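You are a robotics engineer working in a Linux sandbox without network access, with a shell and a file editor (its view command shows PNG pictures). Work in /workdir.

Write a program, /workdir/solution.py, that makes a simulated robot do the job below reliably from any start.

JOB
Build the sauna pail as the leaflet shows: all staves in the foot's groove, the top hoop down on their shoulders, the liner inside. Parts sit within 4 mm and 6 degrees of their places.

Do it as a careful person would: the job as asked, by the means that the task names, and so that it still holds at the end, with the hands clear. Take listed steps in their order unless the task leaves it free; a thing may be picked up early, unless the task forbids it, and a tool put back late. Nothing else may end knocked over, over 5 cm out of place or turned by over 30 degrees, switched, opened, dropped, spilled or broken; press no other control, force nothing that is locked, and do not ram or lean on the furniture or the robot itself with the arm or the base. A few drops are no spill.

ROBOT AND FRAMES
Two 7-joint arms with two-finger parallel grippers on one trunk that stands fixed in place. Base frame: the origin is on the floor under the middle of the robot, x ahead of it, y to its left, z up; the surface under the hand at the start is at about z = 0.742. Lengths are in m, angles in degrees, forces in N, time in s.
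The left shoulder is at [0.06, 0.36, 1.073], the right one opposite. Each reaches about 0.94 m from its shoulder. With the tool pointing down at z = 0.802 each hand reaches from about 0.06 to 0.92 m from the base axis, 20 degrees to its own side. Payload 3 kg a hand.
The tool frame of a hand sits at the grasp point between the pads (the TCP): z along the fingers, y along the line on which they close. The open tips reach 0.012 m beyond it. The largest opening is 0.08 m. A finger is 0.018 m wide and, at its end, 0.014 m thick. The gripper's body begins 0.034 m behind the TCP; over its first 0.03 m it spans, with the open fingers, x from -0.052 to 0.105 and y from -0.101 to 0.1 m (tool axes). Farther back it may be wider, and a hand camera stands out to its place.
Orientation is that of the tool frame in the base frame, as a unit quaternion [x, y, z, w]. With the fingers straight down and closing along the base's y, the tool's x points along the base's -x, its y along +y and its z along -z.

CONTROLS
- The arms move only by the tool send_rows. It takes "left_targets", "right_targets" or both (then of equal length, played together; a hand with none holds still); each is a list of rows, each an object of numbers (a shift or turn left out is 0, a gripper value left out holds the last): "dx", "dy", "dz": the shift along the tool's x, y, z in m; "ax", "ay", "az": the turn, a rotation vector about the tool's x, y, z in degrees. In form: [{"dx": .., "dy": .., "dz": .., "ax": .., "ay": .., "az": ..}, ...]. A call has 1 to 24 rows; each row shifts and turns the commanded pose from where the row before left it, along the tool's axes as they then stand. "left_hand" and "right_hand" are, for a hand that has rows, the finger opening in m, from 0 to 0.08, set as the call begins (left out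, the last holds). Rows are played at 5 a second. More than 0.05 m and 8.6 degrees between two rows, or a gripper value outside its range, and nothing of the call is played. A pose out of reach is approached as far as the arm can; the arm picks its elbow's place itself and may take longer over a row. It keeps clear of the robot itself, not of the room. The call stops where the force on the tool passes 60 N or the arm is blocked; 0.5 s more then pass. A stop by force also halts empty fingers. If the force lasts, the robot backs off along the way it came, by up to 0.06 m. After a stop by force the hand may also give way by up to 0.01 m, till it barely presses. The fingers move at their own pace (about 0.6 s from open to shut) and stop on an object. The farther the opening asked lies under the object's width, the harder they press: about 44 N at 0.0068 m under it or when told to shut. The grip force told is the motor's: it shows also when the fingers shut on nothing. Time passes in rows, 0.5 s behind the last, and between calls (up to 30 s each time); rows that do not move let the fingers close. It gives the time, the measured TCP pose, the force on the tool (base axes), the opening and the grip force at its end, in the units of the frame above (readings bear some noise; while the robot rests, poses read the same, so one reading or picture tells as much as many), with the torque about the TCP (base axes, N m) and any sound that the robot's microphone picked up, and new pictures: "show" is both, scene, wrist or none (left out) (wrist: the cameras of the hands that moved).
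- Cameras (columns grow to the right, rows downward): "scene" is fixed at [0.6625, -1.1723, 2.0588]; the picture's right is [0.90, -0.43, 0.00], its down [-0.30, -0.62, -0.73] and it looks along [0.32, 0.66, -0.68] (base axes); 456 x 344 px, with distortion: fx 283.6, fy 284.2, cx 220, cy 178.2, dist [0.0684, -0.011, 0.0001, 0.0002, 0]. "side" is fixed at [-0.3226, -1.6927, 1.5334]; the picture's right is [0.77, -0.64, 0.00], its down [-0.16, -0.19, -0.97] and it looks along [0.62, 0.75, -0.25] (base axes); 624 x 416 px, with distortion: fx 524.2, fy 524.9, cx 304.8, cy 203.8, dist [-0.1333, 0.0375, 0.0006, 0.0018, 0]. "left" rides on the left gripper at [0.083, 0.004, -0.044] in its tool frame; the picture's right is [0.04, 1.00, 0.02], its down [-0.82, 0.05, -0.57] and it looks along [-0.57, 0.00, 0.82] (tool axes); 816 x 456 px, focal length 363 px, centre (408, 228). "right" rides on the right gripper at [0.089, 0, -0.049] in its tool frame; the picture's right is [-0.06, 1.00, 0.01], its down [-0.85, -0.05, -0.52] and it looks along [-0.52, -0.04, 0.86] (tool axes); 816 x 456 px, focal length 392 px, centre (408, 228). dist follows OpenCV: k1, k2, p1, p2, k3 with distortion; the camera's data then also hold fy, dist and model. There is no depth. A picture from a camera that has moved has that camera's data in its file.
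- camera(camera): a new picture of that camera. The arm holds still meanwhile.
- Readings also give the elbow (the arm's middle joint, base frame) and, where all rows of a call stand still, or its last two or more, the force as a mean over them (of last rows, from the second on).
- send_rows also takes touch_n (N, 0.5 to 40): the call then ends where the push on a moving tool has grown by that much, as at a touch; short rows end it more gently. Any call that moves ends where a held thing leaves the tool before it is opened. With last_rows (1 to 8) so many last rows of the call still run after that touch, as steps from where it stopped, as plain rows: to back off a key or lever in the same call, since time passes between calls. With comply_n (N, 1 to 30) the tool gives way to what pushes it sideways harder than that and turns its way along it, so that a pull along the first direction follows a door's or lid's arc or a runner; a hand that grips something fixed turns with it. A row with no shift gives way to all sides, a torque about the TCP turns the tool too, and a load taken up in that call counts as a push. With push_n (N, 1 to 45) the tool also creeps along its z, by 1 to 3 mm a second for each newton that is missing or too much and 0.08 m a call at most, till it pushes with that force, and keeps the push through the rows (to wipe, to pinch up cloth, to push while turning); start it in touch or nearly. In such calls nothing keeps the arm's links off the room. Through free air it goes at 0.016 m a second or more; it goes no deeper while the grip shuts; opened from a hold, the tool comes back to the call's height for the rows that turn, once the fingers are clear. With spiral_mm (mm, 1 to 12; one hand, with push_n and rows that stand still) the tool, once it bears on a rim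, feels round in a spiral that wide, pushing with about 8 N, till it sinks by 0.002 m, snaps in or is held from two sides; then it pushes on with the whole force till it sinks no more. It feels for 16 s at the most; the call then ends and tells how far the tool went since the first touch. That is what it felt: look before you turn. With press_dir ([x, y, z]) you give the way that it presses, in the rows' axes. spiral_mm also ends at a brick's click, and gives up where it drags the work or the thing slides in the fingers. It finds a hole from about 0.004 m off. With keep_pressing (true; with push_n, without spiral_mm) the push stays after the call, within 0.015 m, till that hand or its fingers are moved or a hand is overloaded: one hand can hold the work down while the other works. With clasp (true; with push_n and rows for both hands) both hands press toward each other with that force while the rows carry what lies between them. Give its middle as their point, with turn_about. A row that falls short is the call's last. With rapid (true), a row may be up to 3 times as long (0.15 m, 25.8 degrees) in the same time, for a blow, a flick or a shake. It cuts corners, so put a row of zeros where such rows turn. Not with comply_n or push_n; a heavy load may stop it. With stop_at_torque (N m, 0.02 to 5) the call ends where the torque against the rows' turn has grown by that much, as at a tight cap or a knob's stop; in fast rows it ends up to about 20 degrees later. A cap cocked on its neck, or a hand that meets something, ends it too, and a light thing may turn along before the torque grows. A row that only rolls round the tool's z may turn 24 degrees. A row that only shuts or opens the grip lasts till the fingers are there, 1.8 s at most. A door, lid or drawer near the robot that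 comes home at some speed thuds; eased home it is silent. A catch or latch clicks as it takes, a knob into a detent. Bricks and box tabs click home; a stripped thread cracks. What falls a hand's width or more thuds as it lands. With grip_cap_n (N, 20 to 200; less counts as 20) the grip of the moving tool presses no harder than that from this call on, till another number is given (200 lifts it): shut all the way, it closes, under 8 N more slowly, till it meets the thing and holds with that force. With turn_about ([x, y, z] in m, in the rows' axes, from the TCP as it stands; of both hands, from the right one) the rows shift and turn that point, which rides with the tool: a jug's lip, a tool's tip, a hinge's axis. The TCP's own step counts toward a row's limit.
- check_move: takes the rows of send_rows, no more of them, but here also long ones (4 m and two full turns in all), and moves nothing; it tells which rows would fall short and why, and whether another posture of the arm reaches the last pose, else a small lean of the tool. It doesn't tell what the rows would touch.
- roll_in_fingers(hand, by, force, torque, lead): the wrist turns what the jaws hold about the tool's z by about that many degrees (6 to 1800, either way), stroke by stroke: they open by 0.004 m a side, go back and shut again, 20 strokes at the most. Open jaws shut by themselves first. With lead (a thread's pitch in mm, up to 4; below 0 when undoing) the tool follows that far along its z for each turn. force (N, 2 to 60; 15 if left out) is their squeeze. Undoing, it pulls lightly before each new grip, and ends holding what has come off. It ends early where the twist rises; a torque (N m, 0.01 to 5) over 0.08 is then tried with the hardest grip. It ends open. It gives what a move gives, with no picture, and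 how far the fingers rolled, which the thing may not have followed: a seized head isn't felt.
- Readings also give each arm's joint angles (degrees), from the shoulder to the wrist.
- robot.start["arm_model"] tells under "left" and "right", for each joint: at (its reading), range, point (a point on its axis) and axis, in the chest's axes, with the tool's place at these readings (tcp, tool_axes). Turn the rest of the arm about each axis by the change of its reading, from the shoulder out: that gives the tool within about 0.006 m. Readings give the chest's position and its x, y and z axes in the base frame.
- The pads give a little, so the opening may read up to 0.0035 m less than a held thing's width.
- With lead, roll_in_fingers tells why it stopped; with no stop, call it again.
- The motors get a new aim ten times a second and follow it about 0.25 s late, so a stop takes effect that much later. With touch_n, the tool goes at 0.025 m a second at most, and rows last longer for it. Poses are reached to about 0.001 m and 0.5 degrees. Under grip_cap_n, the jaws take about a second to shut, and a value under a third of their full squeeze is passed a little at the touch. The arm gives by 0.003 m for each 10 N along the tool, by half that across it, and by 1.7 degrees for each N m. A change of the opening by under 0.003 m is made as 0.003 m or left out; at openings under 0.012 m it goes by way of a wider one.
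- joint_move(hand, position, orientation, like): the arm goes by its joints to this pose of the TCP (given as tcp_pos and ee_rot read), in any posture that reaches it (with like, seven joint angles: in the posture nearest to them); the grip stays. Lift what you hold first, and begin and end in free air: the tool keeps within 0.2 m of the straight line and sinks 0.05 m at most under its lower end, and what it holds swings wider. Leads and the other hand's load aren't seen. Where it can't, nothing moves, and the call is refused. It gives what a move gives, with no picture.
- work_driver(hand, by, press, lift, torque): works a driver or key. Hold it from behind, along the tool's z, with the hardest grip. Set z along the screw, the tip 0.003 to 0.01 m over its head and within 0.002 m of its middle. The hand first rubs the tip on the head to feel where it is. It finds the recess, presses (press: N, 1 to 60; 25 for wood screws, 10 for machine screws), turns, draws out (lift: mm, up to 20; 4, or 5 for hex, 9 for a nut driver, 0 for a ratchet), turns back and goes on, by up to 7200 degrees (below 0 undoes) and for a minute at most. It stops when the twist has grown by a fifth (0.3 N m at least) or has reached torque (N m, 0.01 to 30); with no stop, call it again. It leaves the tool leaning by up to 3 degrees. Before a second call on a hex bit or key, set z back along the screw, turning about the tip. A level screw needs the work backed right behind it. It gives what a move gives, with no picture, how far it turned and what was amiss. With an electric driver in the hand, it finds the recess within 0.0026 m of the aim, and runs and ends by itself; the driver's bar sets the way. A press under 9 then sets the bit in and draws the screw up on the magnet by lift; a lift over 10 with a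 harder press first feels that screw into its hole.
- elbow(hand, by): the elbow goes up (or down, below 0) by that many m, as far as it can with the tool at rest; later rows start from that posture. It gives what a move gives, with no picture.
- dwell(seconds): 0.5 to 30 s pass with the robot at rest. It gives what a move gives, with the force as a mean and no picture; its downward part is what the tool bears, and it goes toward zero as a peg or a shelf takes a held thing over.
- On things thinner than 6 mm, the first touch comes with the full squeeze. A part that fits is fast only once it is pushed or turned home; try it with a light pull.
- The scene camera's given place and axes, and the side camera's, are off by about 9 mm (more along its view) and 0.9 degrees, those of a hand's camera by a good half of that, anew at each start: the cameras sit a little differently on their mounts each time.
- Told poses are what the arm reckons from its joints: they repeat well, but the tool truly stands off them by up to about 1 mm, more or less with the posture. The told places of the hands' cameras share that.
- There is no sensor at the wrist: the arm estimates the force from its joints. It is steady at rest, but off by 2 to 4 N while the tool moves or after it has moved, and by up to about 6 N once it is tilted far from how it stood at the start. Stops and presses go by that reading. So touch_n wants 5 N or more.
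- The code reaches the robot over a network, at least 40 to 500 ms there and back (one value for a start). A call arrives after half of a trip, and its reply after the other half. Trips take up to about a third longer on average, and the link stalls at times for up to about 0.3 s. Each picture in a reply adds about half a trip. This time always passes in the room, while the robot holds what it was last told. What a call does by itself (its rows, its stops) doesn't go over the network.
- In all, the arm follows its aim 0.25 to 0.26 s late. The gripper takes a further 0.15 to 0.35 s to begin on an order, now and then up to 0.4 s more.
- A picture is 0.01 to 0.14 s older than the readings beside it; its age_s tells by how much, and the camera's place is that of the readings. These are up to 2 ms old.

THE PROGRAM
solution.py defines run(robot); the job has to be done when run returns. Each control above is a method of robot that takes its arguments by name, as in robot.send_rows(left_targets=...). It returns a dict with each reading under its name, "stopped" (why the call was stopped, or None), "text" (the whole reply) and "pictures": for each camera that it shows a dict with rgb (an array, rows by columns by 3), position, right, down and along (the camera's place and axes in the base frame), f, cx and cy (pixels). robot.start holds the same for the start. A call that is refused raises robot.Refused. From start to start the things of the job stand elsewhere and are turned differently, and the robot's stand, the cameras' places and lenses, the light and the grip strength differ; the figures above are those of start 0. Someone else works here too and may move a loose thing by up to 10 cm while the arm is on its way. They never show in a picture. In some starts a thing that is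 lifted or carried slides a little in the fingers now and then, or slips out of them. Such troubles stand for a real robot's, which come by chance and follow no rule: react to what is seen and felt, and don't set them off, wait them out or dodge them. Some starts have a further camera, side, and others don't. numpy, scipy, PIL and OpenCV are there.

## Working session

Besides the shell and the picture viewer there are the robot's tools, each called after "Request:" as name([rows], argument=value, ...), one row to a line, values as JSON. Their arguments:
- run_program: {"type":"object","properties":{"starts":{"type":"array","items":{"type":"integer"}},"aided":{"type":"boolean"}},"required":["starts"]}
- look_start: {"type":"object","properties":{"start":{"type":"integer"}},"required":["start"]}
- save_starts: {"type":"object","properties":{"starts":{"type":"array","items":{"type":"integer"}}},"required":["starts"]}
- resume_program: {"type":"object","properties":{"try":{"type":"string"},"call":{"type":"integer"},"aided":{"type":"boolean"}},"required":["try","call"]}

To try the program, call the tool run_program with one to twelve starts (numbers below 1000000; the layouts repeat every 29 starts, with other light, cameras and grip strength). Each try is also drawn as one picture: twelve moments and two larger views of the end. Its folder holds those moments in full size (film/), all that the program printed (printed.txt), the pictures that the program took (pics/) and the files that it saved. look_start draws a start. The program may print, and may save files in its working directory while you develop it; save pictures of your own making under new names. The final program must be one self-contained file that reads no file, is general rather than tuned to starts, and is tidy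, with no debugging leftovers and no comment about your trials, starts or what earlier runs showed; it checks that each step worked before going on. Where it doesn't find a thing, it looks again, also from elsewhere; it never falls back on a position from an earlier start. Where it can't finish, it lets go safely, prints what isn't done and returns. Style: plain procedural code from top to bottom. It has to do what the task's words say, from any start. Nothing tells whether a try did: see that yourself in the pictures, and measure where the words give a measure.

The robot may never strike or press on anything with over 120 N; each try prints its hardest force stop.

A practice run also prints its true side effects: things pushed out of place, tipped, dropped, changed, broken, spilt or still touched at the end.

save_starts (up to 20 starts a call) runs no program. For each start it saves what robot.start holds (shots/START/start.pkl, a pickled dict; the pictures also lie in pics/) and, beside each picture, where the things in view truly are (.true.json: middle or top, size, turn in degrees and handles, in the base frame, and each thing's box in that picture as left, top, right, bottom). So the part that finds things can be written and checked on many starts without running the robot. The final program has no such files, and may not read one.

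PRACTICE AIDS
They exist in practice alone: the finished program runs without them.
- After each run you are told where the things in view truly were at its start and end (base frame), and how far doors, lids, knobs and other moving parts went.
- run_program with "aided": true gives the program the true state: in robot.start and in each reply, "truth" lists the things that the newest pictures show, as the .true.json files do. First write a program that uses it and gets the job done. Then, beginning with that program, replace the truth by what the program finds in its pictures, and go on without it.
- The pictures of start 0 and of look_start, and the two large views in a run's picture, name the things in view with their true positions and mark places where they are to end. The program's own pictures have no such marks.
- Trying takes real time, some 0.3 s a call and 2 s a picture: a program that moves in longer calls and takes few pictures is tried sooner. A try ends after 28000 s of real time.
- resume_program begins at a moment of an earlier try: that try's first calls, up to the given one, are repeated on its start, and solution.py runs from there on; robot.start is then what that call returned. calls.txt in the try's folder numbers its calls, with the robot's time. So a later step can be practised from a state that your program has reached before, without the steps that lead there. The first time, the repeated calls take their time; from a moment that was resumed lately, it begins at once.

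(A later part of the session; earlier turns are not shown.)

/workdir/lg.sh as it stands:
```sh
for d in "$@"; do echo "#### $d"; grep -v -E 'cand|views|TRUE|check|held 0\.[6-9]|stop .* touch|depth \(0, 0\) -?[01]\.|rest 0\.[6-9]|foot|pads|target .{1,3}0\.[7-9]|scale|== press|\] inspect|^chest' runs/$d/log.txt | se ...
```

```bash
cd /workdir; cp -r dev dev_bak2; sh lg.sh 016_start2 016_start9 016_start1 | cut -c1-260; grep -h -E "FAILED|LOST|SHORT|REFUSED|UNWIND|CRASH|left the tool|PUT" runs/016_start1[027]/log.txt | cut -c1-200
```

```text
#### 016_start2

[38] ===== handle 0 right w 38 cost 3.6 [-144. -118. -180.] -> [1. -1. -0.9 0.4]
[66] ===== stave 1 left w 59 cost 9.9 stop [-150. -6. -6.] -> [1.9 0.4 0.4 0.1]
[94] ===== stave 1 right w 8 cost 8.7 stop [-144. -53. 0.] -> [0.5 0.8 1.1 0.5]
[122] ===== stave 1 right w 8 cost 2.4 [1. -131. -90.] -> [0.3 -1.1 -1. 0.3]
[150] ===== stave 2 right w 59 cost 17.6 stop [-139. 58. 8.] -> [1.3 0.8 0.9 0.1]
[177] ===== stave 2 right w 8 cost 0.0 [310. -0. 45.]
[177] elbow [-42.8, 56.7, 73.1, 110.8, -21.1, 22.2, -50.7]
[178] elbow [-0.1, 24.0, 23.1, 106.7, 59.2, 36.1, -101.3] -> [0.4 -1.6 -1.5 0.4]
[205] ===== stave 3 right w 8 cost 0.0 [-61. -130. 90.] -> [0.5 0.3 0.4 0.6]
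[232] ===== stave 4 right w 8 cost 0.7 [144. -118. -180.] -> [0.5 0.9 1. 0.6]
[260] ===== stave 7 right w 59 cost 18.7 stop [146. -15. -2.] -> [0.3 0.6 0.6 0. ]
[288] ===== stave 7 left w 8 cost 11.8 [-227. -113. -135.]
[310] depth (0, 0) -3.5 -> [2.6 -5.6 -4.7 3.6]
[323] press right 15 [-1.71 0.46 9.86] [-47.29 47.1 128.35] [150.49 -14.79 -26.07] end [-0.46 0.85 -0.25] [-1.6, -1.9, 7.9] -> [0.9 1.8 2. 0.5]
[328] ===== stave 6 right w 8 cost 0.6 [132. -53. 180.] -> [0.7 0.3 0.4 0.3]
[355] ===== stave 5 right w 8 cost 0.7 [144. 79. 0.] -> [0.9 0.4 0.5 0.4]
[382] ===== inspect
[391] ===== hoop None left w 2 cost 6.0 [-374. -17. 26.]
[412] depth (0, 0) 16.0 -> [2.2 15.7 18.1 1.9]
[425] press right 15 [-1.34 0.91 11.57] [55.5 55.87 127.4 ] [30.54 7.61 -12.88] end [1.8 -0.28 0.08] [0.0, -1.7, 8.3] -> [2.2 10.4 15. 3.3]
[436] press right 18 [0.12 1.33 9.12] [-55.18 -55.93 126.62] [30.53 4.05 -6.85] end [1.2 0.09 0.36] [-2.7, -2.3, 10.0] -> [1.2 3.6 7.4 2.9]
[447] press right 21 [0.32 -0.06 7.71] [0.8 -84.87 120.61] [75.42 -7.75 2.06] end [0.89 -0.31 -0.92] [-2.1, -2.6, 11.2] -> [0.6 0.8 1.6 1. ]
[452] ===== inspect
[461] ===== liner None right w 4 cost 1.5 [289. -111. -0.] -> [1. 0.2 0.7 0.4]
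[489] ===== inspect
[504] press right 24 [1.65 0.54 5.14] [60.34 60.05 121.4 ] [30.52 7.61 -12.88] end [1.24 -1.39 -0.98] [2.0, -4.9, 9.1] -> [1. 3. 5.8 2.1]
[515] press right 27 [0.93 -0.06 4.73] [59.97 60.08 121.4 ] [30.5 7.6 -12.88] end [2.3 -0.24 -1.52] [0.2, -2.8, 12.1] -> [1.2 1.6 2.8 0.8]
[520] ===== end
[520] OPEN []
#### 016_start9

[38] ===== handle 0 right w 6 cost 8.6 stop [145. -53. 0.] -> [1.4 -0.2 0. 0.5]
[66] ===== handle 0 left w 6 cost 3.7 [-1. -130. -90.] -> [0.3 -1.1 -1. 0.5]
[94] ===== stave 1 right w 8 cost 3.9 [-145. -53. 180.]
[94] elbow [-11.7, 71.5, 62.7, 51.0, -34.0, 62.4, -53.9]
[95] elbow [-11.7, 71.5, 62.7, 51.0, -34.0, 62.4, -53.9]
[97] UNWIND [43.4 -57.9 -67.6 151.2 -37.1 53. -45.5] [42.3, -55.8, -66.7, 151.5, -35.0, 51.7, -47.0] -> [0.7 -1.1 -0.6 1. ]
[124] ===== stave 2 right w 8 cost 0.6 [153. -119. -0.] -> [1. -1.5 -1.3 0.7]
[151] ===== stave 3 left w 8 cost 0.0 [-145. -119. 0.]
[152] elbow [42.3, -55.7, -66.6, 151.5, -34.9, 51.7, -47.1]
[153] elbow [-8.6, -24.8, -15.5, 152.5, 24.0, 47.3, -91.1] -> [0.3 -0. 0.1 0.4]
[180] ===== stave 4 left w 8 cost 1.1 [-145. 13. 0.] -> [0.6 0. 0.1 0.3]
[207] ===== stave 7 left w 8 cost 1.7 [-144. 58. -176.]
[216] stop l 362.1 stopped in row 3 (left hand): the held thing left the tool; the commanded pose is now the measured one [2.1, -0.5, 1.3] 0.0 
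[216] FAILED False
[222] rest 0.41 [0.42 62.5 ] [0.38 83.5 ]
[222] LOST stave [-138.93 64.38 21.96 -0.91 0.58 -178.36] -> [90.9 17.8 18.1 43.3]
[222] ===== search
[231] rest 0.32 [0.29 107. ] [0.33 98. ] [0.31 106. ]
[231] SEARCHED [-138.93 64.38] {'stave': 0, 'hoop': 0, 'liner': 0} [array([-155., 58., 23., -2., 124., -125.])]
[231] ===== stave 7 right w 59 cost 15.6 stop [-155. 58. -125.] -> [0.5 0.4 0.6 0.7]
[260] ===== stave 7 left w 8 cost 2.5 [-229. -114. 90.]
[267] target [0.49 122. ] -> [0.2 -1.4 -1.3 0.4]
[289] ===== stave 6 right w 59 cost 6.4 stop [145. 13. 0.]
[296] target [0.63 191. ] -> [0.7 -0.2 -0.2 0.2]
[317] ===== stave 6 left w 8 cost 0.0 [-62. -129. 90.]
[317] elbow [0.5, 48.7, 51.3, 79.8, -32.4, 64.6, -48.3]
[318] elbow [26.2, 37.0, 13.4, 81.3, -1.1, 59.1, -64.0] -> [0.5 -0.2 -0.2 0.1]
[347] ===== stave 5 right w 59 cost 7.7 stop [139. 54. 164.] -> [0.2 -0.4 -0.3 0.2]
[376] ===== stave 5 left w 8 cost 0.0 [-62. -130. -90.] -> [0.2 -0.2 -0.1 0.2]
[404] ===== inspect
[413] ===== hoop None left w 2 cost 0.0 [-362. 34. 1.]
[433] depth (0, 0) 12.9 -> [0.4 14.5 17.3 2.1]
[446] press right 15 [-0.22 0.5 11.57] [79.48 -0.4 127.94] [190.97 2.81 -14.71] end [0.59 1.15 -0.6 ] [-2.9, -0.4, 5.5] -> [1.8 6.2 9. 2. ]
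[457] press right 18 [-1.81 0.45 8.99] [85.54 0.26 121.93] [190.98 2.81 -14.71] end [1.42 -0.3 -0.89] [-1.9, -1.6, 9.3] -> [1. 1.4 2.2 0.7]
[468] press right 21 [-0.24 -0.54 1.89] [85.15 0.76 121.93] [190.98 2.81 -14.71] end [0.94 0.12 -1.92] [-2.2, -1.0, 9.6] -> [0.7 2.4 3.6 1.4]
[480] press left 24 [-1.98 0.4 3.64] [-60.31 60.87 121.93] [-34.09 -8.46 -12.41] end [1.05 -0.49 -0.8 ] [0.4, -0.2, 13.3] -> [0.7 1. 2.1 1. ]
[485] ===== inspect
[494] ===== liner None right w 4 cost 1.9 [299. -96. 1.] -> [1.3 -0.1 0.3 0.4]
[523] ===== inspect
[533] ===== end
[533] OPEN []
#### 016_start1

[38] ===== handle 0 right w 6 cost 10.6 stop [143. 13. -0.] -> [0.6 0.2 0.2 0.2]
[66] ===== handle 0 left w 37 cost 4.3 [-0. -129. 90.] -> [0.6 -0.5 -0.5 0.1]
[93] ===== stave 1 right w 8 cost 2.2 [143. -52. 180.] -> [0.3 -1.4 -1.2 0.5]
[121] ===== stave 2 right w 8 cost 0.2 [143. -118. 180.] -> [0.3 -0.9 -0.5 0.7]
[148] ===== stave 3 right w 8 cost 0.0 [-160. -136. 2.] -> [0.6 1.7 1.8 0.4]
[175] ===== stave 4 left w 8 cost 0.0 [-143. 13. -0.] -> [0.2 0.5 0.6 0.2]
[203] ===== stave 7 left w 8 cost 1.9 [-143. -52. -180.] -> [0.9 -1.3 -1.2 0.5]
[230] ===== stave 6 left w 8 cost 0.4 [-143. 78. 180.] -> [0.5 -1.6 -1.5 0.3]
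[257] ===== stave 5 right w 59 cost 7.1 stop [143. 78. -0.] -> [0.2 0.8 0.9 0.7]
[285] ===== stave 5 left w 8 cost 0.0 [-62. -128. 90.]
[285] elbow [-6.1, 38.1, 46.7, 95.2, -11.3, 48.9, -60.1]
[286] elbow [5.7, 32.4, 31.8, 95.3, 2.4, 48.3, -68.2]
[287] elbow [30.8, -41.8, -50.6, 156.2, -11.9, 43.3, -59.1]
[288] elbow [-2.5, -28.7, -15.7, 155.6, 22.6, 45.5, -84.8]
[294] target [0.65 203. ] -> [0.5 -0.2 -0.2 0.3]
[315] ===== inspect
[324] ===== hoop None left w 2 cost 0.0 [-319. -73. 20.]
[344] depth (0, 0) 17.6 -> [3.6 15.1 18.3 2.4]
[357] press right 15 [-3.97 0.9 11.94] [55.45 55.88 127.48] [54.1 17.78 -12.88] end [0.07 -0.03 0.39] [-1.0, 2.0, 6.2] -> [2.1 6.6 7.3 0.6]
[369] press left 18 [-1.72 0.17 7.26] [-59.55 59.94 120.9 ] [-35.94 -8.84 -12.13] end [0.78 -0.34 0.51] [1.3, -0.2, 10.9] -> [2. 4.5 7.4 2.4]
[381] press right 21 [-2.74 1.98 7.67] [59.88 -59.58 120.12] [-35.87 -4.73 -6.47] end [-0.33 0.63 -1.01] [-3.3, -0.6, 10.3] -> [2.7 0.3 0.9 0.7]
[386] ===== inspect
[396] ===== liner None right w 4 cost 1.8 [330. 5. 2.] -> [0.6 -0.1 0.1 0.3]
[425] ===== inspect
[435] ===== end
[435] OPEN []
[422] LOST liner [279.31  46.11  -0.42   0.2   -0.03  -1.57]
[422] FAILED False
```

View /workdir/runs/016_start9/film.png

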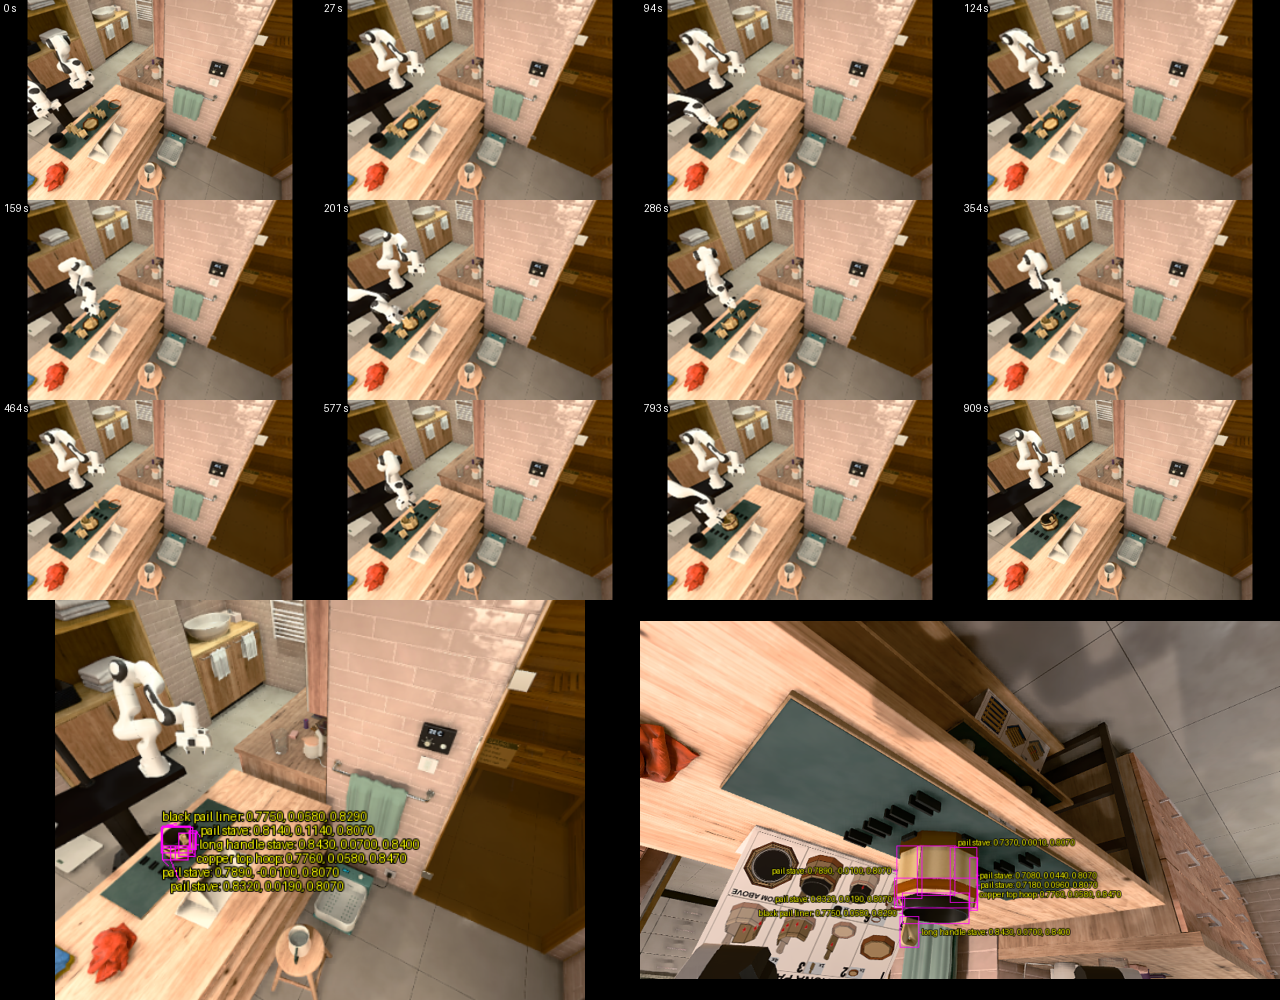

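```bash
cd /workdir && cat mk.sh && wc -l dev/*.py && cat dev/p1.py dev/p2.py dev/z.py
```

```text
cd /workdir; cat dev/p1.py dev/p2.py dev/p3.py dev/p4.py dev/p45.py dev/p5.py dev/p6.py dev/p7.py $(ls dev/p8.py dev/p9.py 2>/dev/null) dev/z.py $1 > solution.py; python3 -c "import solution"
    53 dev/ba.py
    50 dev/explore1.py
    76 dev/explore2.py
     9 dev/g1.py
    34 dev/g2.py
   248 dev/p1.py
   145 dev/p2.py
    67 dev/p3.py
   129 dev/p4.py
   273 dev/p45.py
   206 dev/p5.py
   289 dev/p6.py
   325 dev/p7.py
    28 dev/rect.py
    29 dev/x1.py
   117 dev/x2.py
    79 dev/x3.py
    14 dev/x4.py
    54 dev/z.py
  2225 total
"""Build the staved sauna pail: handle stave, seven staves, top hoop, liner."""
from itertools import product

import cv2
import numpy as np
from scipy.spatial import ConvexHull, cKDTree
from scipy.spatial.transform import Rotation

# The leaflet's order. Slot 0 is the far side of the foot; the others follow clockwise, seen from above.
STEPS = [("handle", 0)] + [("stave", slot) for slot in (1, 2, 3, 4, 7, 6, 5)] + [("hoop", None), ("liner", None)]
STAVES = ("stave", "handle")
KIT = {"stave": 8, "hoop": 1, "liner": 1}

HANDS = ("right", "left")
SIDE = {"left": 1.0, "right": -1.0}
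OTHER = {"left": "right", "right": "left"}
UPPER_ARM, FOREARM, WRIST_OFFSET, HAND_LENGTH = 0.3266, 0.3928, 0.088, 0.2073
BENCH_HEIGHT = 0.742
TRAVEL_HEIGHT = 0.225                     # of the tool over the board
FINGER_ROOM, RELEASE_ROOM = 0.016, 0.010  # how much wider than a part the fingers open
SURE, FOUND, STILL_THERE = 0.6, 0.5, 0.35  # shares of a part's edges that the pictures have to confirm
FALLEN = 8                                # degrees of tilt from which a stave no longer stands
STOPOVER_COST = 5
SEARCH_ROUNDS = ((1.5, 0.0025), (1.0, 0.002), (0.6, 0.0015), (0.35, 0.001), (0.2, 0.0008))

MM = 0.001
UP = np.array([0.0, 0.0, 1.0])
inv = np.linalg.inv
norm = np.linalg.norm


# ---------------------------------------------------------------- poses (4 x 4 matrices)

def frame(rotation, place):
    pose = np.eye(4)
    pose[:3, :3] = rotation
    pose[:3, 3] = place
    return pose


def shift(x, y, z):
    return frame(np.eye(3), (x, y, z))


def turn(axis, degrees):
    i, j = {"x": (1, 2), "y": (2, 0), "z": (0, 1)}[axis]
    pose = np.eye(4)
    pose[i, i] = pose[j, j] = np.cos(np.radians(degrees))
    pose[j, i] = np.sin(np.radians(degrees))
    pose[i, j] = -pose[j, i]
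    return pose


def raised(pose, height):
    return shift(0, 0, height) @ pose


def drawn_back(pose, distance):
    """A tool pose moved as steeply upward as the pads can slide along what lies between them."""
    return shift(*distance * square_to(pose[:3, 1], UP)) @ pose


def apply(pose, points):
    return np.asarray(points) @ pose[:3, :3].T + pose[:3, 3]


def from_vector(vector):
    return frame(Rotation.from_rotvec(vector[3:]).as_matrix(), vector[:3])


def to_vector(pose):
    return np.r_[pose[:3, 3], Rotation.from_matrix(pose[:3, :3]).as_rotvec()]


def difference(first, second):
    """Distance in m and angle in degrees between two poses."""
    vector = to_vector(inv(first) @ second)
    return norm(vector[:3]), np.degrees(norm(vector[3:]))


def angle_between(first, second):
    return np.degrees(np.arccos(np.clip(first @ second, -1, 1)))


def tilt_of(pose):
    return angle_between(pose[:3, 2], UP)


def unit(vectors):
    return vectors / np.maximum(norm(vectors, axis=-1, keepdims=True), 1e-12)


def square_to(axis, vector):
    """The direction nearest to the vector that is at right angles to the axis."""
    return unit(vector - (vector @ axis) * axis)


# ---------------------------------------------------------------- the arms

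def shoulder(hand):
    return np.array([0.06, 0.36 * SIDE[hand], 1.073])


def tool_pose(place, heading, lean=(0.0, 0.0)):
    """Fingers down, turned by heading (0: camera toward the robot), then leaned about a level axis."""
    leaned = from_vector(np.r_[place, np.radians(lean), 0.0])
    return leaned @ turn("z", heading) @ turn("y", 180)


def middle_heading(hand, place):
    """The tool's heading at this place with the wrist in the middle of its roll."""
    out = place - shoulder(hand)
    return np.degrees(np.arctan2(out[1], out[0])) - 45 * SIDE[hand]


def tool_numbers(hand, pose):
    """The inverse of tool_pose, with the heading on the branch that the wrist can reach."""
    axis = np.cross(-UP, pose[:3, 2])
    lean = unit(axis) * np.arctan2(norm(axis), -pose[2, 2])
    level = Rotation.from_rotvec(-lean).as_matrix() @ pose[:3, :3]
    middle = middle_heading(hand, pose[:3, 3])
    heading = np.degrees(np.arctan2(-level[1, 0], -level[0, 0]))
    return np.r_[pose[:3, 3], middle + (heading - middle + 180) % 360 - 180, np.degrees(lean[:2])]


def wrist_of(hand, pose):
    """With the elbow up: the wrist's middle in the tool frame, and the forearm's direction in the base frame."""
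    along = pose[:3, 2]
    flange = pose[:3, 3] - HAND_LENGTH * along - shoulder(hand)
    wrist = flange - WRIST_OFFSET * square_to(along, flange)
    length = norm(wrist)
    bend = np.arccos(np.clip((length ** 2 + FOREARM ** 2 - UPPER_ARM ** 2) / (2 * length * FOREARM), -1, 1)) + 0.21
    forearm = unit(np.cos(bend) * wrist / length - np.sin(bend) * square_to(wrist / length, UP))
    return -HAND_LENGTH * UP - WRIST_OFFSET * square_to(along, forearm) @ pose[:3, :3], forearm


def spare_reach(hand, pose):
    """What is left at this pose of the arm's length (m), of the wrist's roll and of its bend and twist (degrees)."""
    wrist, forearm = wrist_of(hand, pose)
    roll = np.degrees(np.arctan2(-wrist[1], wrist[0])) - 45 * SIDE[hand]
    bend = angle_between(forearm, pose[:3, 2])
    twist = angle_between(square_to(forearm, pose[:3, 2]), square_to(forearm, -UP))
    return (UPPER_ARM + FOREARM - norm(apply(pose, wrist) - shoulder(hand)), 164 - abs((roll + 180) % 360 - 180),
            min(bend, 135 - twist))


def note_reply(job, reply):
    """Keep the readings, with each tool's pose corrected by what its camera has measured of arm and fingers."""
    job["reply"] = reply
    for hand in HANDS:
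        told = frame(Rotation.from_quat(reply[hand + "_ee_rot"]).as_matrix(), reply[hand + "_tcp_pos"])
        job["tool"][hand] = job["error"][hand] @ told @ job["fingers"][hand]


def command(job, control, **arguments):
    """Call one of the robot's controls. False if it was refused or stopped."""
    try:
        note_reply(job, getattr(job["robot"], control)(**arguments))
    except job["robot"].Refused as refusal:
        log('REFUSED',control,refusal)
        print("The robot refused a call:", refusal)
        return False
    return not job["reply"]["stopped"]


def between(hand, start, goals, step, degrees):
    """Poses along straight legs through the goals, at most a step and so many degrees apart."""
    poses = [start]
    here = tool_numbers(hand, start)
    for goal in goals:
        there = tool_numbers(hand, goal)
        change = there - here
        count = int(max(1, np.ceil(norm(change[:3]) / step), np.ceil((abs(change[3]) + norm(change[4:])) / degrees)))
        for numbers in np.linspace(here, there, count + 1)[1:]:
            poses.append(tool_pose(numbers[:3], numbers[3], numbers[4:]))
        here = there
    return np.array(poses)


def as_rows(poses):
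    rows = []
    for before, after in zip(poses, poses[1:]):
        vector = to_vector(inv(before) @ after)
        values = np.r_[vector[:3], np.degrees(vector[3:])]
        rows.append(dict(zip(("dx", "dy", "dz", "ax", "ay", "az"), map(float, values))))
    return rows


def move(job, hand, goals, step=0.04, degrees=8.0, opening=None, loaded=False, **options):
    """Play straight legs through the goals. False if the arm was stopped or fell short.

    Rows count from the commanded pose, which is not told. It is kept in job["aim"] and drawn
    toward the measured pose, except where the hand may be loaded and so stands off it.
    """
    rows = as_rows(between(hand, job["aim"][hand], goals, step, degrees) @ inv(job["fingers"][hand]))
    if opening is not None:
        options[hand + "_hand"] = float(np.clip(opening, 0, 0.08))
    for first in range(0, len(rows), 24):
        if not command(job, "send_rows", **{hand + "_targets": rows[first:first + 24]}, **options):
            job["aim"][hand] = job["tool"][hand]
            return False
    lag = to_vector(inv(goals[-1]) @ job["tool"][hand])
    arrived = norm(lag[:3]) < (0.012 if loaded else 0.005) and norm(lag[3:]) < 0.05
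    share = 0.0 if loaded and arrived else 0.3 if norm(lag[:3]) < 0.0013 and arrived else 1.0
    job["aim"][hand] = goals[-1] @ from_vector(share * lag)
    return arrived


def set_fingers(job, hand, opening):
    command(job, "send_rows", **{hand + "_targets": [{"dz": 0.0}], hand + "_hand": float(np.clip(opening, 0, 0.08))})
    return job["reply"][hand + "_gripper_width"]


def raise_elbow(job, hand):
    """The elbow wanders aside where the wrist nears a limit; bring it up again."""
    if 45 < abs(job["reply"][hand + "_joint angles"][2]) < 135:
        log('elbow',job['reply'][hand+'_joint angles'])
        command(job, "elbow", hand=hand, by=0.2)
        log('elbow',job['reply'][hand+'_joint angles'])
        job["aim"][hand] = job["tool"][hand]


def unwind_shoulder(job, hand):
    """The first and third joints can turn half round against each other, which leaves them near their stops."""
    joints = np.array(job["reply"][hand + "_joint angles"])
    if abs(joints[2]) > 100:
        joints[:3] -= (180 * np.sign(joints[0]), 2 * joints[1], 180 * np.sign(joints[2]))
        command(job, "joint_move", hand=hand, position=job["reply"][hand + "_tcp_pos"],
                orientation=job["reply"][hand + "_ee_rot"], like=joints.tolist())
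        log('UNWIND',joints,job['reply'][hand+'_joint angles'])
        job["aim"][hand] = job["tool"][hand]


def within_reach(hand, pose, height):
    """This pose at the given height, drawn toward the shoulder and rolled back as far as needed."""
    numbers = tool_numbers(hand, pose)
    numbers[2] = height
    for _ in range(200):
        pose = tool_pose(numbers[:3], numbers[3], numbers[4:])
        length, roll, _ = spare_reach(hand, pose)
        if length < 0.008:
            numbers[:2] -= 0.003 * unit((numbers[:3] - shoulder(hand))[:2])
        elif roll < 0:
            numbers[3] += 2 * np.sign(middle_heading(hand, numbers[:3]) - numbers[3])
        else:
            break
    return pose


# ---------------------------------------------------------------- shapes of the kit
# Sizes are in mm for a kit of scale 1; the scale of the kit at hand is measured by the cameras.
# Each part's origin is the middle of its underside. A stave's shoulder faces its -y.

def rectangle_ring(outer_half, inner_half, outer_y, inner_y, z):
    return [(-outer_half, outer_y, z), (outer_half, outer_y, z), (inner_half, inner_y, z), (-inner_half, inner_y, z)]


def stave_ring(outer_y, inner_y, z):
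    return rectangle_ring(27.15 - 0.414 * outer_y, 27.15 - 0.414 * inner_y, outer_y, inner_y, z)


def regular_ring(apothem, z, sides=8):
    angles = (np.arange(sides) + 0.5) * 2 * np.pi / sides
    radius = apothem / np.cos(np.pi / sides)
    return np.c_[radius * np.cos(angles), radius * np.sin(angles), np.full(sides, z)]


def block(x, y, half_x, half_y, bottom, top):
    return np.array([rectangle_ring(half_x, half_x, -half_y, half_y, z) for z in (bottom, top)]) + (x, y, 0)


def wall_pieces(rings):
    rings = np.array(rings)
    return [rings[:, [i - 1, i]] for i in range(rings.shape[1])]


def loft_edges(rings, closed=False, spacing=4.0):
    """Points on the edges of the skin over these rings: place, direction and both faces' normals."""
    rings = np.array(rings, float)
    above, beside = np.roll(rings, -1, 0), np.roll(rings, -1, 1)
    normals = unit(np.cross(beside - rings, above - rings))
    edges = []
    for level, i in np.ndindex(rings.shape[:2]):
        top = level == len(rings) - 1 and not closed
        lower = normals[level - 1, i] if level or closed else -UP
        edges.append((rings[level, i], beside[level, i], lower, UP if top else normals[level, i]))
        if not top:
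            edges.append((rings[level, i], above[level, i], normals[level, i - 1], normals[level, i]))
    samples = []
    for start, end, first, second in edges:
        count = int(round(norm(end - start) / spacing - 0.25))
        for part in (np.arange(count) + 0.5) / max(count, 1):
            samples.append([(start + part * (end - start)) * MM, unit(end - start), first, second])
    return samples


def make_shape(edges, pieces):
    """Edge points, the planes of the convex pieces, and a cloud of points on the surface."""
    planes, cloud, corners = [], [], []
    for piece in pieces:
        hull = ConvexHull(np.reshape(piece, (-1, 3)) * MM)
        planes.append(np.unique(hull.equations.round(6), axis=0))
        corners.append(hull.points[hull.vertices])
        for a, b, c in hull.points[hull.simplices]:
            count = int(max(norm(b - a), norm(c - a), norm(c - b)) / (3 * MM)) + 1
            i, j = np.triu_indices(count + 1)
            cloud.append(a + np.outer(i, b - a) / count + np.outer(count - j, c - a) / count)
    cloud = np.vstack(cloud)
    cloud = cloud[np.unique((cloud / (4 * MM)).round(), axis=0, return_index=True)[1]]
    planes = np.array([np.resize(piece, (max(map(len, planes)), 4)) for piece in planes])
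    middle = (cloud.min(0) + cloud.max(0)) / 2
    return {"edges": np.array(edges), "planes": planes, "corners": corners, "cloud": np.vstack([cloud] + corners),
            "middle": middle, "radius": norm(np.vstack(corners) - middle, axis=1).max()}


def make_shapes():
    stave = [stave_ring(*ring) for ring in ((-4.9, 4.9, 1.5), (-4.9, 4.9, 82.8), (-2.5, 4.9, 82.8),
                                            (-2.5, 4.9, 100), (0.4, 4.8, 105.6))]
    grip = [rectangle_ring(half, half, -2.0, 4.1, z)
            for half, z in ((14.2, 103), (14.2, 128), (18.2, 158), (16.5, 167), (9, 171.3))]
    band = [regular_ring(*point) for point in ((74.6, 0), (74.6, 29), (73, 29), (71.8, 26), (71.8, 4))]
    disc = [regular_ring(*point) for point in ((61.6, 4), (61.6, 24.7), (59.7, 27))]
    hoop = [regular_ring(*point) for point in ((72.4, 0), (72.4, 17.2), (70.4, 17.2), (70.4, 0))]
    liner = [regular_ring(*point, 48) for point in ((52.3, 0), (56.5, 12), (59.4, 102))]
    rails = [block(x, y + side, 21.5, 3, 0, 16) for x in (-140, 140) for y in (-115, -51, 13, 77) for side in (-8.5, 8.5)]
    pad = [(y, 9.9, (0, 1, 0)) for y in np.arange(43, 49, 0.5)] + [(49.1, z, UP) for z in np.arange(-2, 9, 0.8)]
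    nest = [block(79 * side, 0, 4, 19, 0, 10) for side in (-1, 1)] + [block(0, 79 * side, 19, 4, 0, 10) for side in (-1, 1)]
    hand = [block(0, 0, 38, 110, -130, -28), block(26, 0, 85, 45, -100, -22), block(0, 0, 60, 60, -260, -130)]
    hand += [block(0, 48 * side, 14, 22, -34, 15) for side in (-1, 1)]
    return {
        "pads": make_shape([[(9 * MM, side * y * MM, z * MM), along, (1, 0, 0), (0, 0, 1)] for side in (-1, 1) for y, z, along in pad],
                           [block(0, 45 * side, 8, 3, 0, 8) for side in (-1, 1)]),
        "grip": make_shape(loft_edges(grip), [grip[:2], grip[1:]]),
        "stave": make_shape(loft_edges(stave), [stave[:2], stave[2:]]),
        "handle": make_shape(loft_edges(stave) + loft_edges(grip), [stave[:2], stave[2:], grip[:2], grip[1:]]),
        "foot": make_shape(loft_edges(band + disc, spacing=6), wall_pieces(band) + [disc]),
        "hoop": make_shape(loft_edges(hoop, closed=True, spacing=6), wall_pieces(hoop)),
        "liner": make_shape(loft_edges(liner, spacing=6), [np.array(liner)[:, ::2]]),
        "rails": make_shape([], rails + nest),
        "hand": make_shape([], hand),
    }


SHAPES = make_shapes()
GROOVE_RADIUS, GROOVE_FLOOR, FOOT_TOP, DISC_TOP = 66.8, 4.0, 29.0, 27.0
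SHOULDER, STAVE_TOP, HANDLE_TOP = 83.0, 106.0, 172.0
BOARD_MIDDLE, BOARD_HALF, BOARD_THICKNESS = np.array([0.0, -19.0]), np.array([366.0, 135.0]), 11.5
HOOP_RADIUS, HOOP_TOP, LINER_RADIUS, LINER_TOP = 71.4, 17.2, 57.7, 102.0


def kit_shift(job, x, y, z):
    return shift(*(job["scale"] * MM * np.array([x, y, z])))


def cloud_of(job, thing):
    return apply(thing["pose"], job["scale"] * SHAPES[thing["kind"]]["cloud"])


def middle_of(job, kind):
    return shift(*job["scale"] * SHAPES[kind]["middle"])


def off_board(job, points, margin=0.0):
    """Which points are not over the board, nor within so many mm of it."""
    local = apply(inv(job["board"]), points)[..., :2] / (job["scale"] * MM)
    return (abs(local - BOARD_MIDDLE) > BOARD_HALF + margin).any(-1)


def gripper_boxes(job, hand, opening):
    """Lower and upper corners, in the tool frame, of the fingers (the first six), the body and the camera."""
    half = opening / 2 / MM
    boxes = []
    for wide, near, far, back, front in ((9, 0, 14, -5, 12), (10, 5, 20, -15, -5), (11, 8, 27, -34, -15)):
        boxes.append([(-wide, half + near, back), (wide, half + far, front)])
        boxes.append([(-wide, -half - far, back), (wide, -half - near, front)])
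    mount = job["mount"][hand]["pose"]
    camera = mount[:3, 3] / MM - 16 * mount[:3, 2]
    boxes += [[(-22, -101, -44), (22, 101, -34)], [(-32, -104, -130), (32, 104, -44)],
              [(-52, -45, -84), (-30, 45, -44)], [(-50, -50, -200), (50, 50, -105)],
              [camera - (18, 15, 18), camera + (18, 15, 18)], [(30, -10, -95), (camera[0], 10, camera[2] + 5)]]
    return np.array(boxes) * MM



def arm_boxes(job, hand, pose, opening):
    """The gripper's boxes, followed by three for the wrist."""
    wrist = wrist_of(hand, pose)[0]
    middles = wrist + np.outer((-0.07, 0, 0.07), unit(np.cross(wrist, UP)))
    return np.concatenate([gripper_boxes(job, hand, opening), np.stack([middles - 0.045, middles + 0.045], 1)])


def corners_of(boxes):
    return boxes[:, np.array(list(np.ndindex(2, 2, 2))), np.arange(3)]

import pickle,traceback,time,copy
np.set_printoptions(suppress=True,linewidth=200,precision=2,legacy='1.25')
class Trouble(Exception): pass
JOB=[];REC=[];TRUTH=[];STATES=[];LINES=[]
KINDS={'long handle stave':'handle','pail stave':'stave','copper top hoop':'hoop','black pail liner':'liner','pail foot':'foot'}
def vec(P): v=to_vector(P); return np.r_[v[:3]*1e3,np.degrees(v[3:])]
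def log(*a): LINES.append(f'[{len(REC)}] '+' '.join(map(str,a)))
def true(job,part,what):
    c=apply(part['pose'],[0,0,job['scale']*MM*dict(stave=53,handle=86,hoop=8.6,liner=51,foot=14.5)[part['kind']]])
    T=[t for t in TRUTH if KINDS.get(t['name'])==part['kind']]
    if T:
        t=min(T,key=lambda t:norm(t['centre']-c)); yaw=np.degrees(np.arctan2(part['pose'][1,0],part['pose'][0,0]))
        log('   TRUE',what,'err',(c-t['centre'])@part['pose'][:3,:3]*1e3,'yaw',round((yaw-t['yaw']+22.5)%45-22.5,1),'tilt',round(tilt_of(part['pose']),1),t['tilt'])
def mis(*a): o,h,g=misfit(*a); return np.array([norm(o[:2])*1e3,o[2]*1e3,h*1e3,g]).round(1)
def mark(job,kind,slot,plan):
    STATES.append((len(REC),copy.deepcopy({k:v for k,v in job.items() if k not in('robot','reply')})))
    if plan: log('=====',kind,slot,plan['grip']['hand'],'w',round(plan['grip']['width']*1e3),'cost',round(plan['cost'],1),'stop' if on_board(job,plan['goal']) else '',vec(inv(job['board'])@plan['part']['pose'])[[0,1,5]].round(),tool_numbers(plan['grip']['hand'],plan['part']['pose']@plan['grip']['pose']),tool_numbers(plan['grip']['hand'],plan['goal']@plan['grip']['pose']))
    else: log('=====',kind)
    if plan and 'offer' in plan: g=plan['first grip']; log('  HANDOVER',g['name'],plan['grip']['name'],tool_numbers(g['hand'],plan['part']['pose']@g['pose']),tool_numbers(g['hand'],plan['offer']@g['pose']),tool_numbers(plan['grip']['hand'],plan['offer']@plan['grip']['pose']))
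class Spy:
    def __init__(s,r): s.r=r; s.start=r.start; s.Refused=r.Refused
    def __getattr__(s,name):
        def call(**k):
            r=getattr(s.r,name)(**k)
            REC.append((name,k,{**r,'pictures':{c:{a:b for a,b in p.items() if a!='rgb'} for c,p in r.get('pictures',{}).items()}}))
            if name=='camera': TRUTH.extend(r.get('truth',[]))
            elif name!='check_move':
                TRUTH.clear(); h=k.get('hand') or ('left' if 'left_targets' in k else 'right')
                if r['stopped'] or 'ound' in r['text']: log('  stop',h[0],r['time_s'],(r['stopped'] or '')[:110].replace('the force on the tool changed by as much as was asked; the commanded pose now','touch'),r[h+'_wrist_force'],r[h+'_gripper_width'],[l for l in r['text'].split('\n') if 'ound' in l] or '')
            return r
        return call
_move=move
def move(job,hand,goals,*a,**k):
    ok=_move(job,hand,goals,*a,**k)
    if not ok and not job['reply']['stopped']: log('  SHORT',hand,vec(inv(goals[-1])@job['tool'][hand]),job['reply'][hand+'_joint angles'],np.array(spare_reach(hand,goals[-1])))
    return ok
_run=run
RESUME=None
_find_kit=find_kit
def find_kit(job):
    if not RESUME: return _find_kit(job)
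    import base64,zlib
    job.update(pickle.loads(zlib.decompress(base64.b85decode(RESUME))),held=None); note_reply(job,job['robot'].start); return True
def run(robot):
    spy=Spy(robot)
    try: _run(spy)
    except Trouble:
        log('TROUBLE'); job=JOB[0]
        for h in HANDS: snap(job,h)
        spy.camera(camera='scene')
    except Exception: log('CRASH',traceback.format_exc())
    pickle.dump((robot.start,REC,STATES),open('rec.pkl','wb'))
    open('log.txt','w').write('\n'.join(LINES)+'\n')
```

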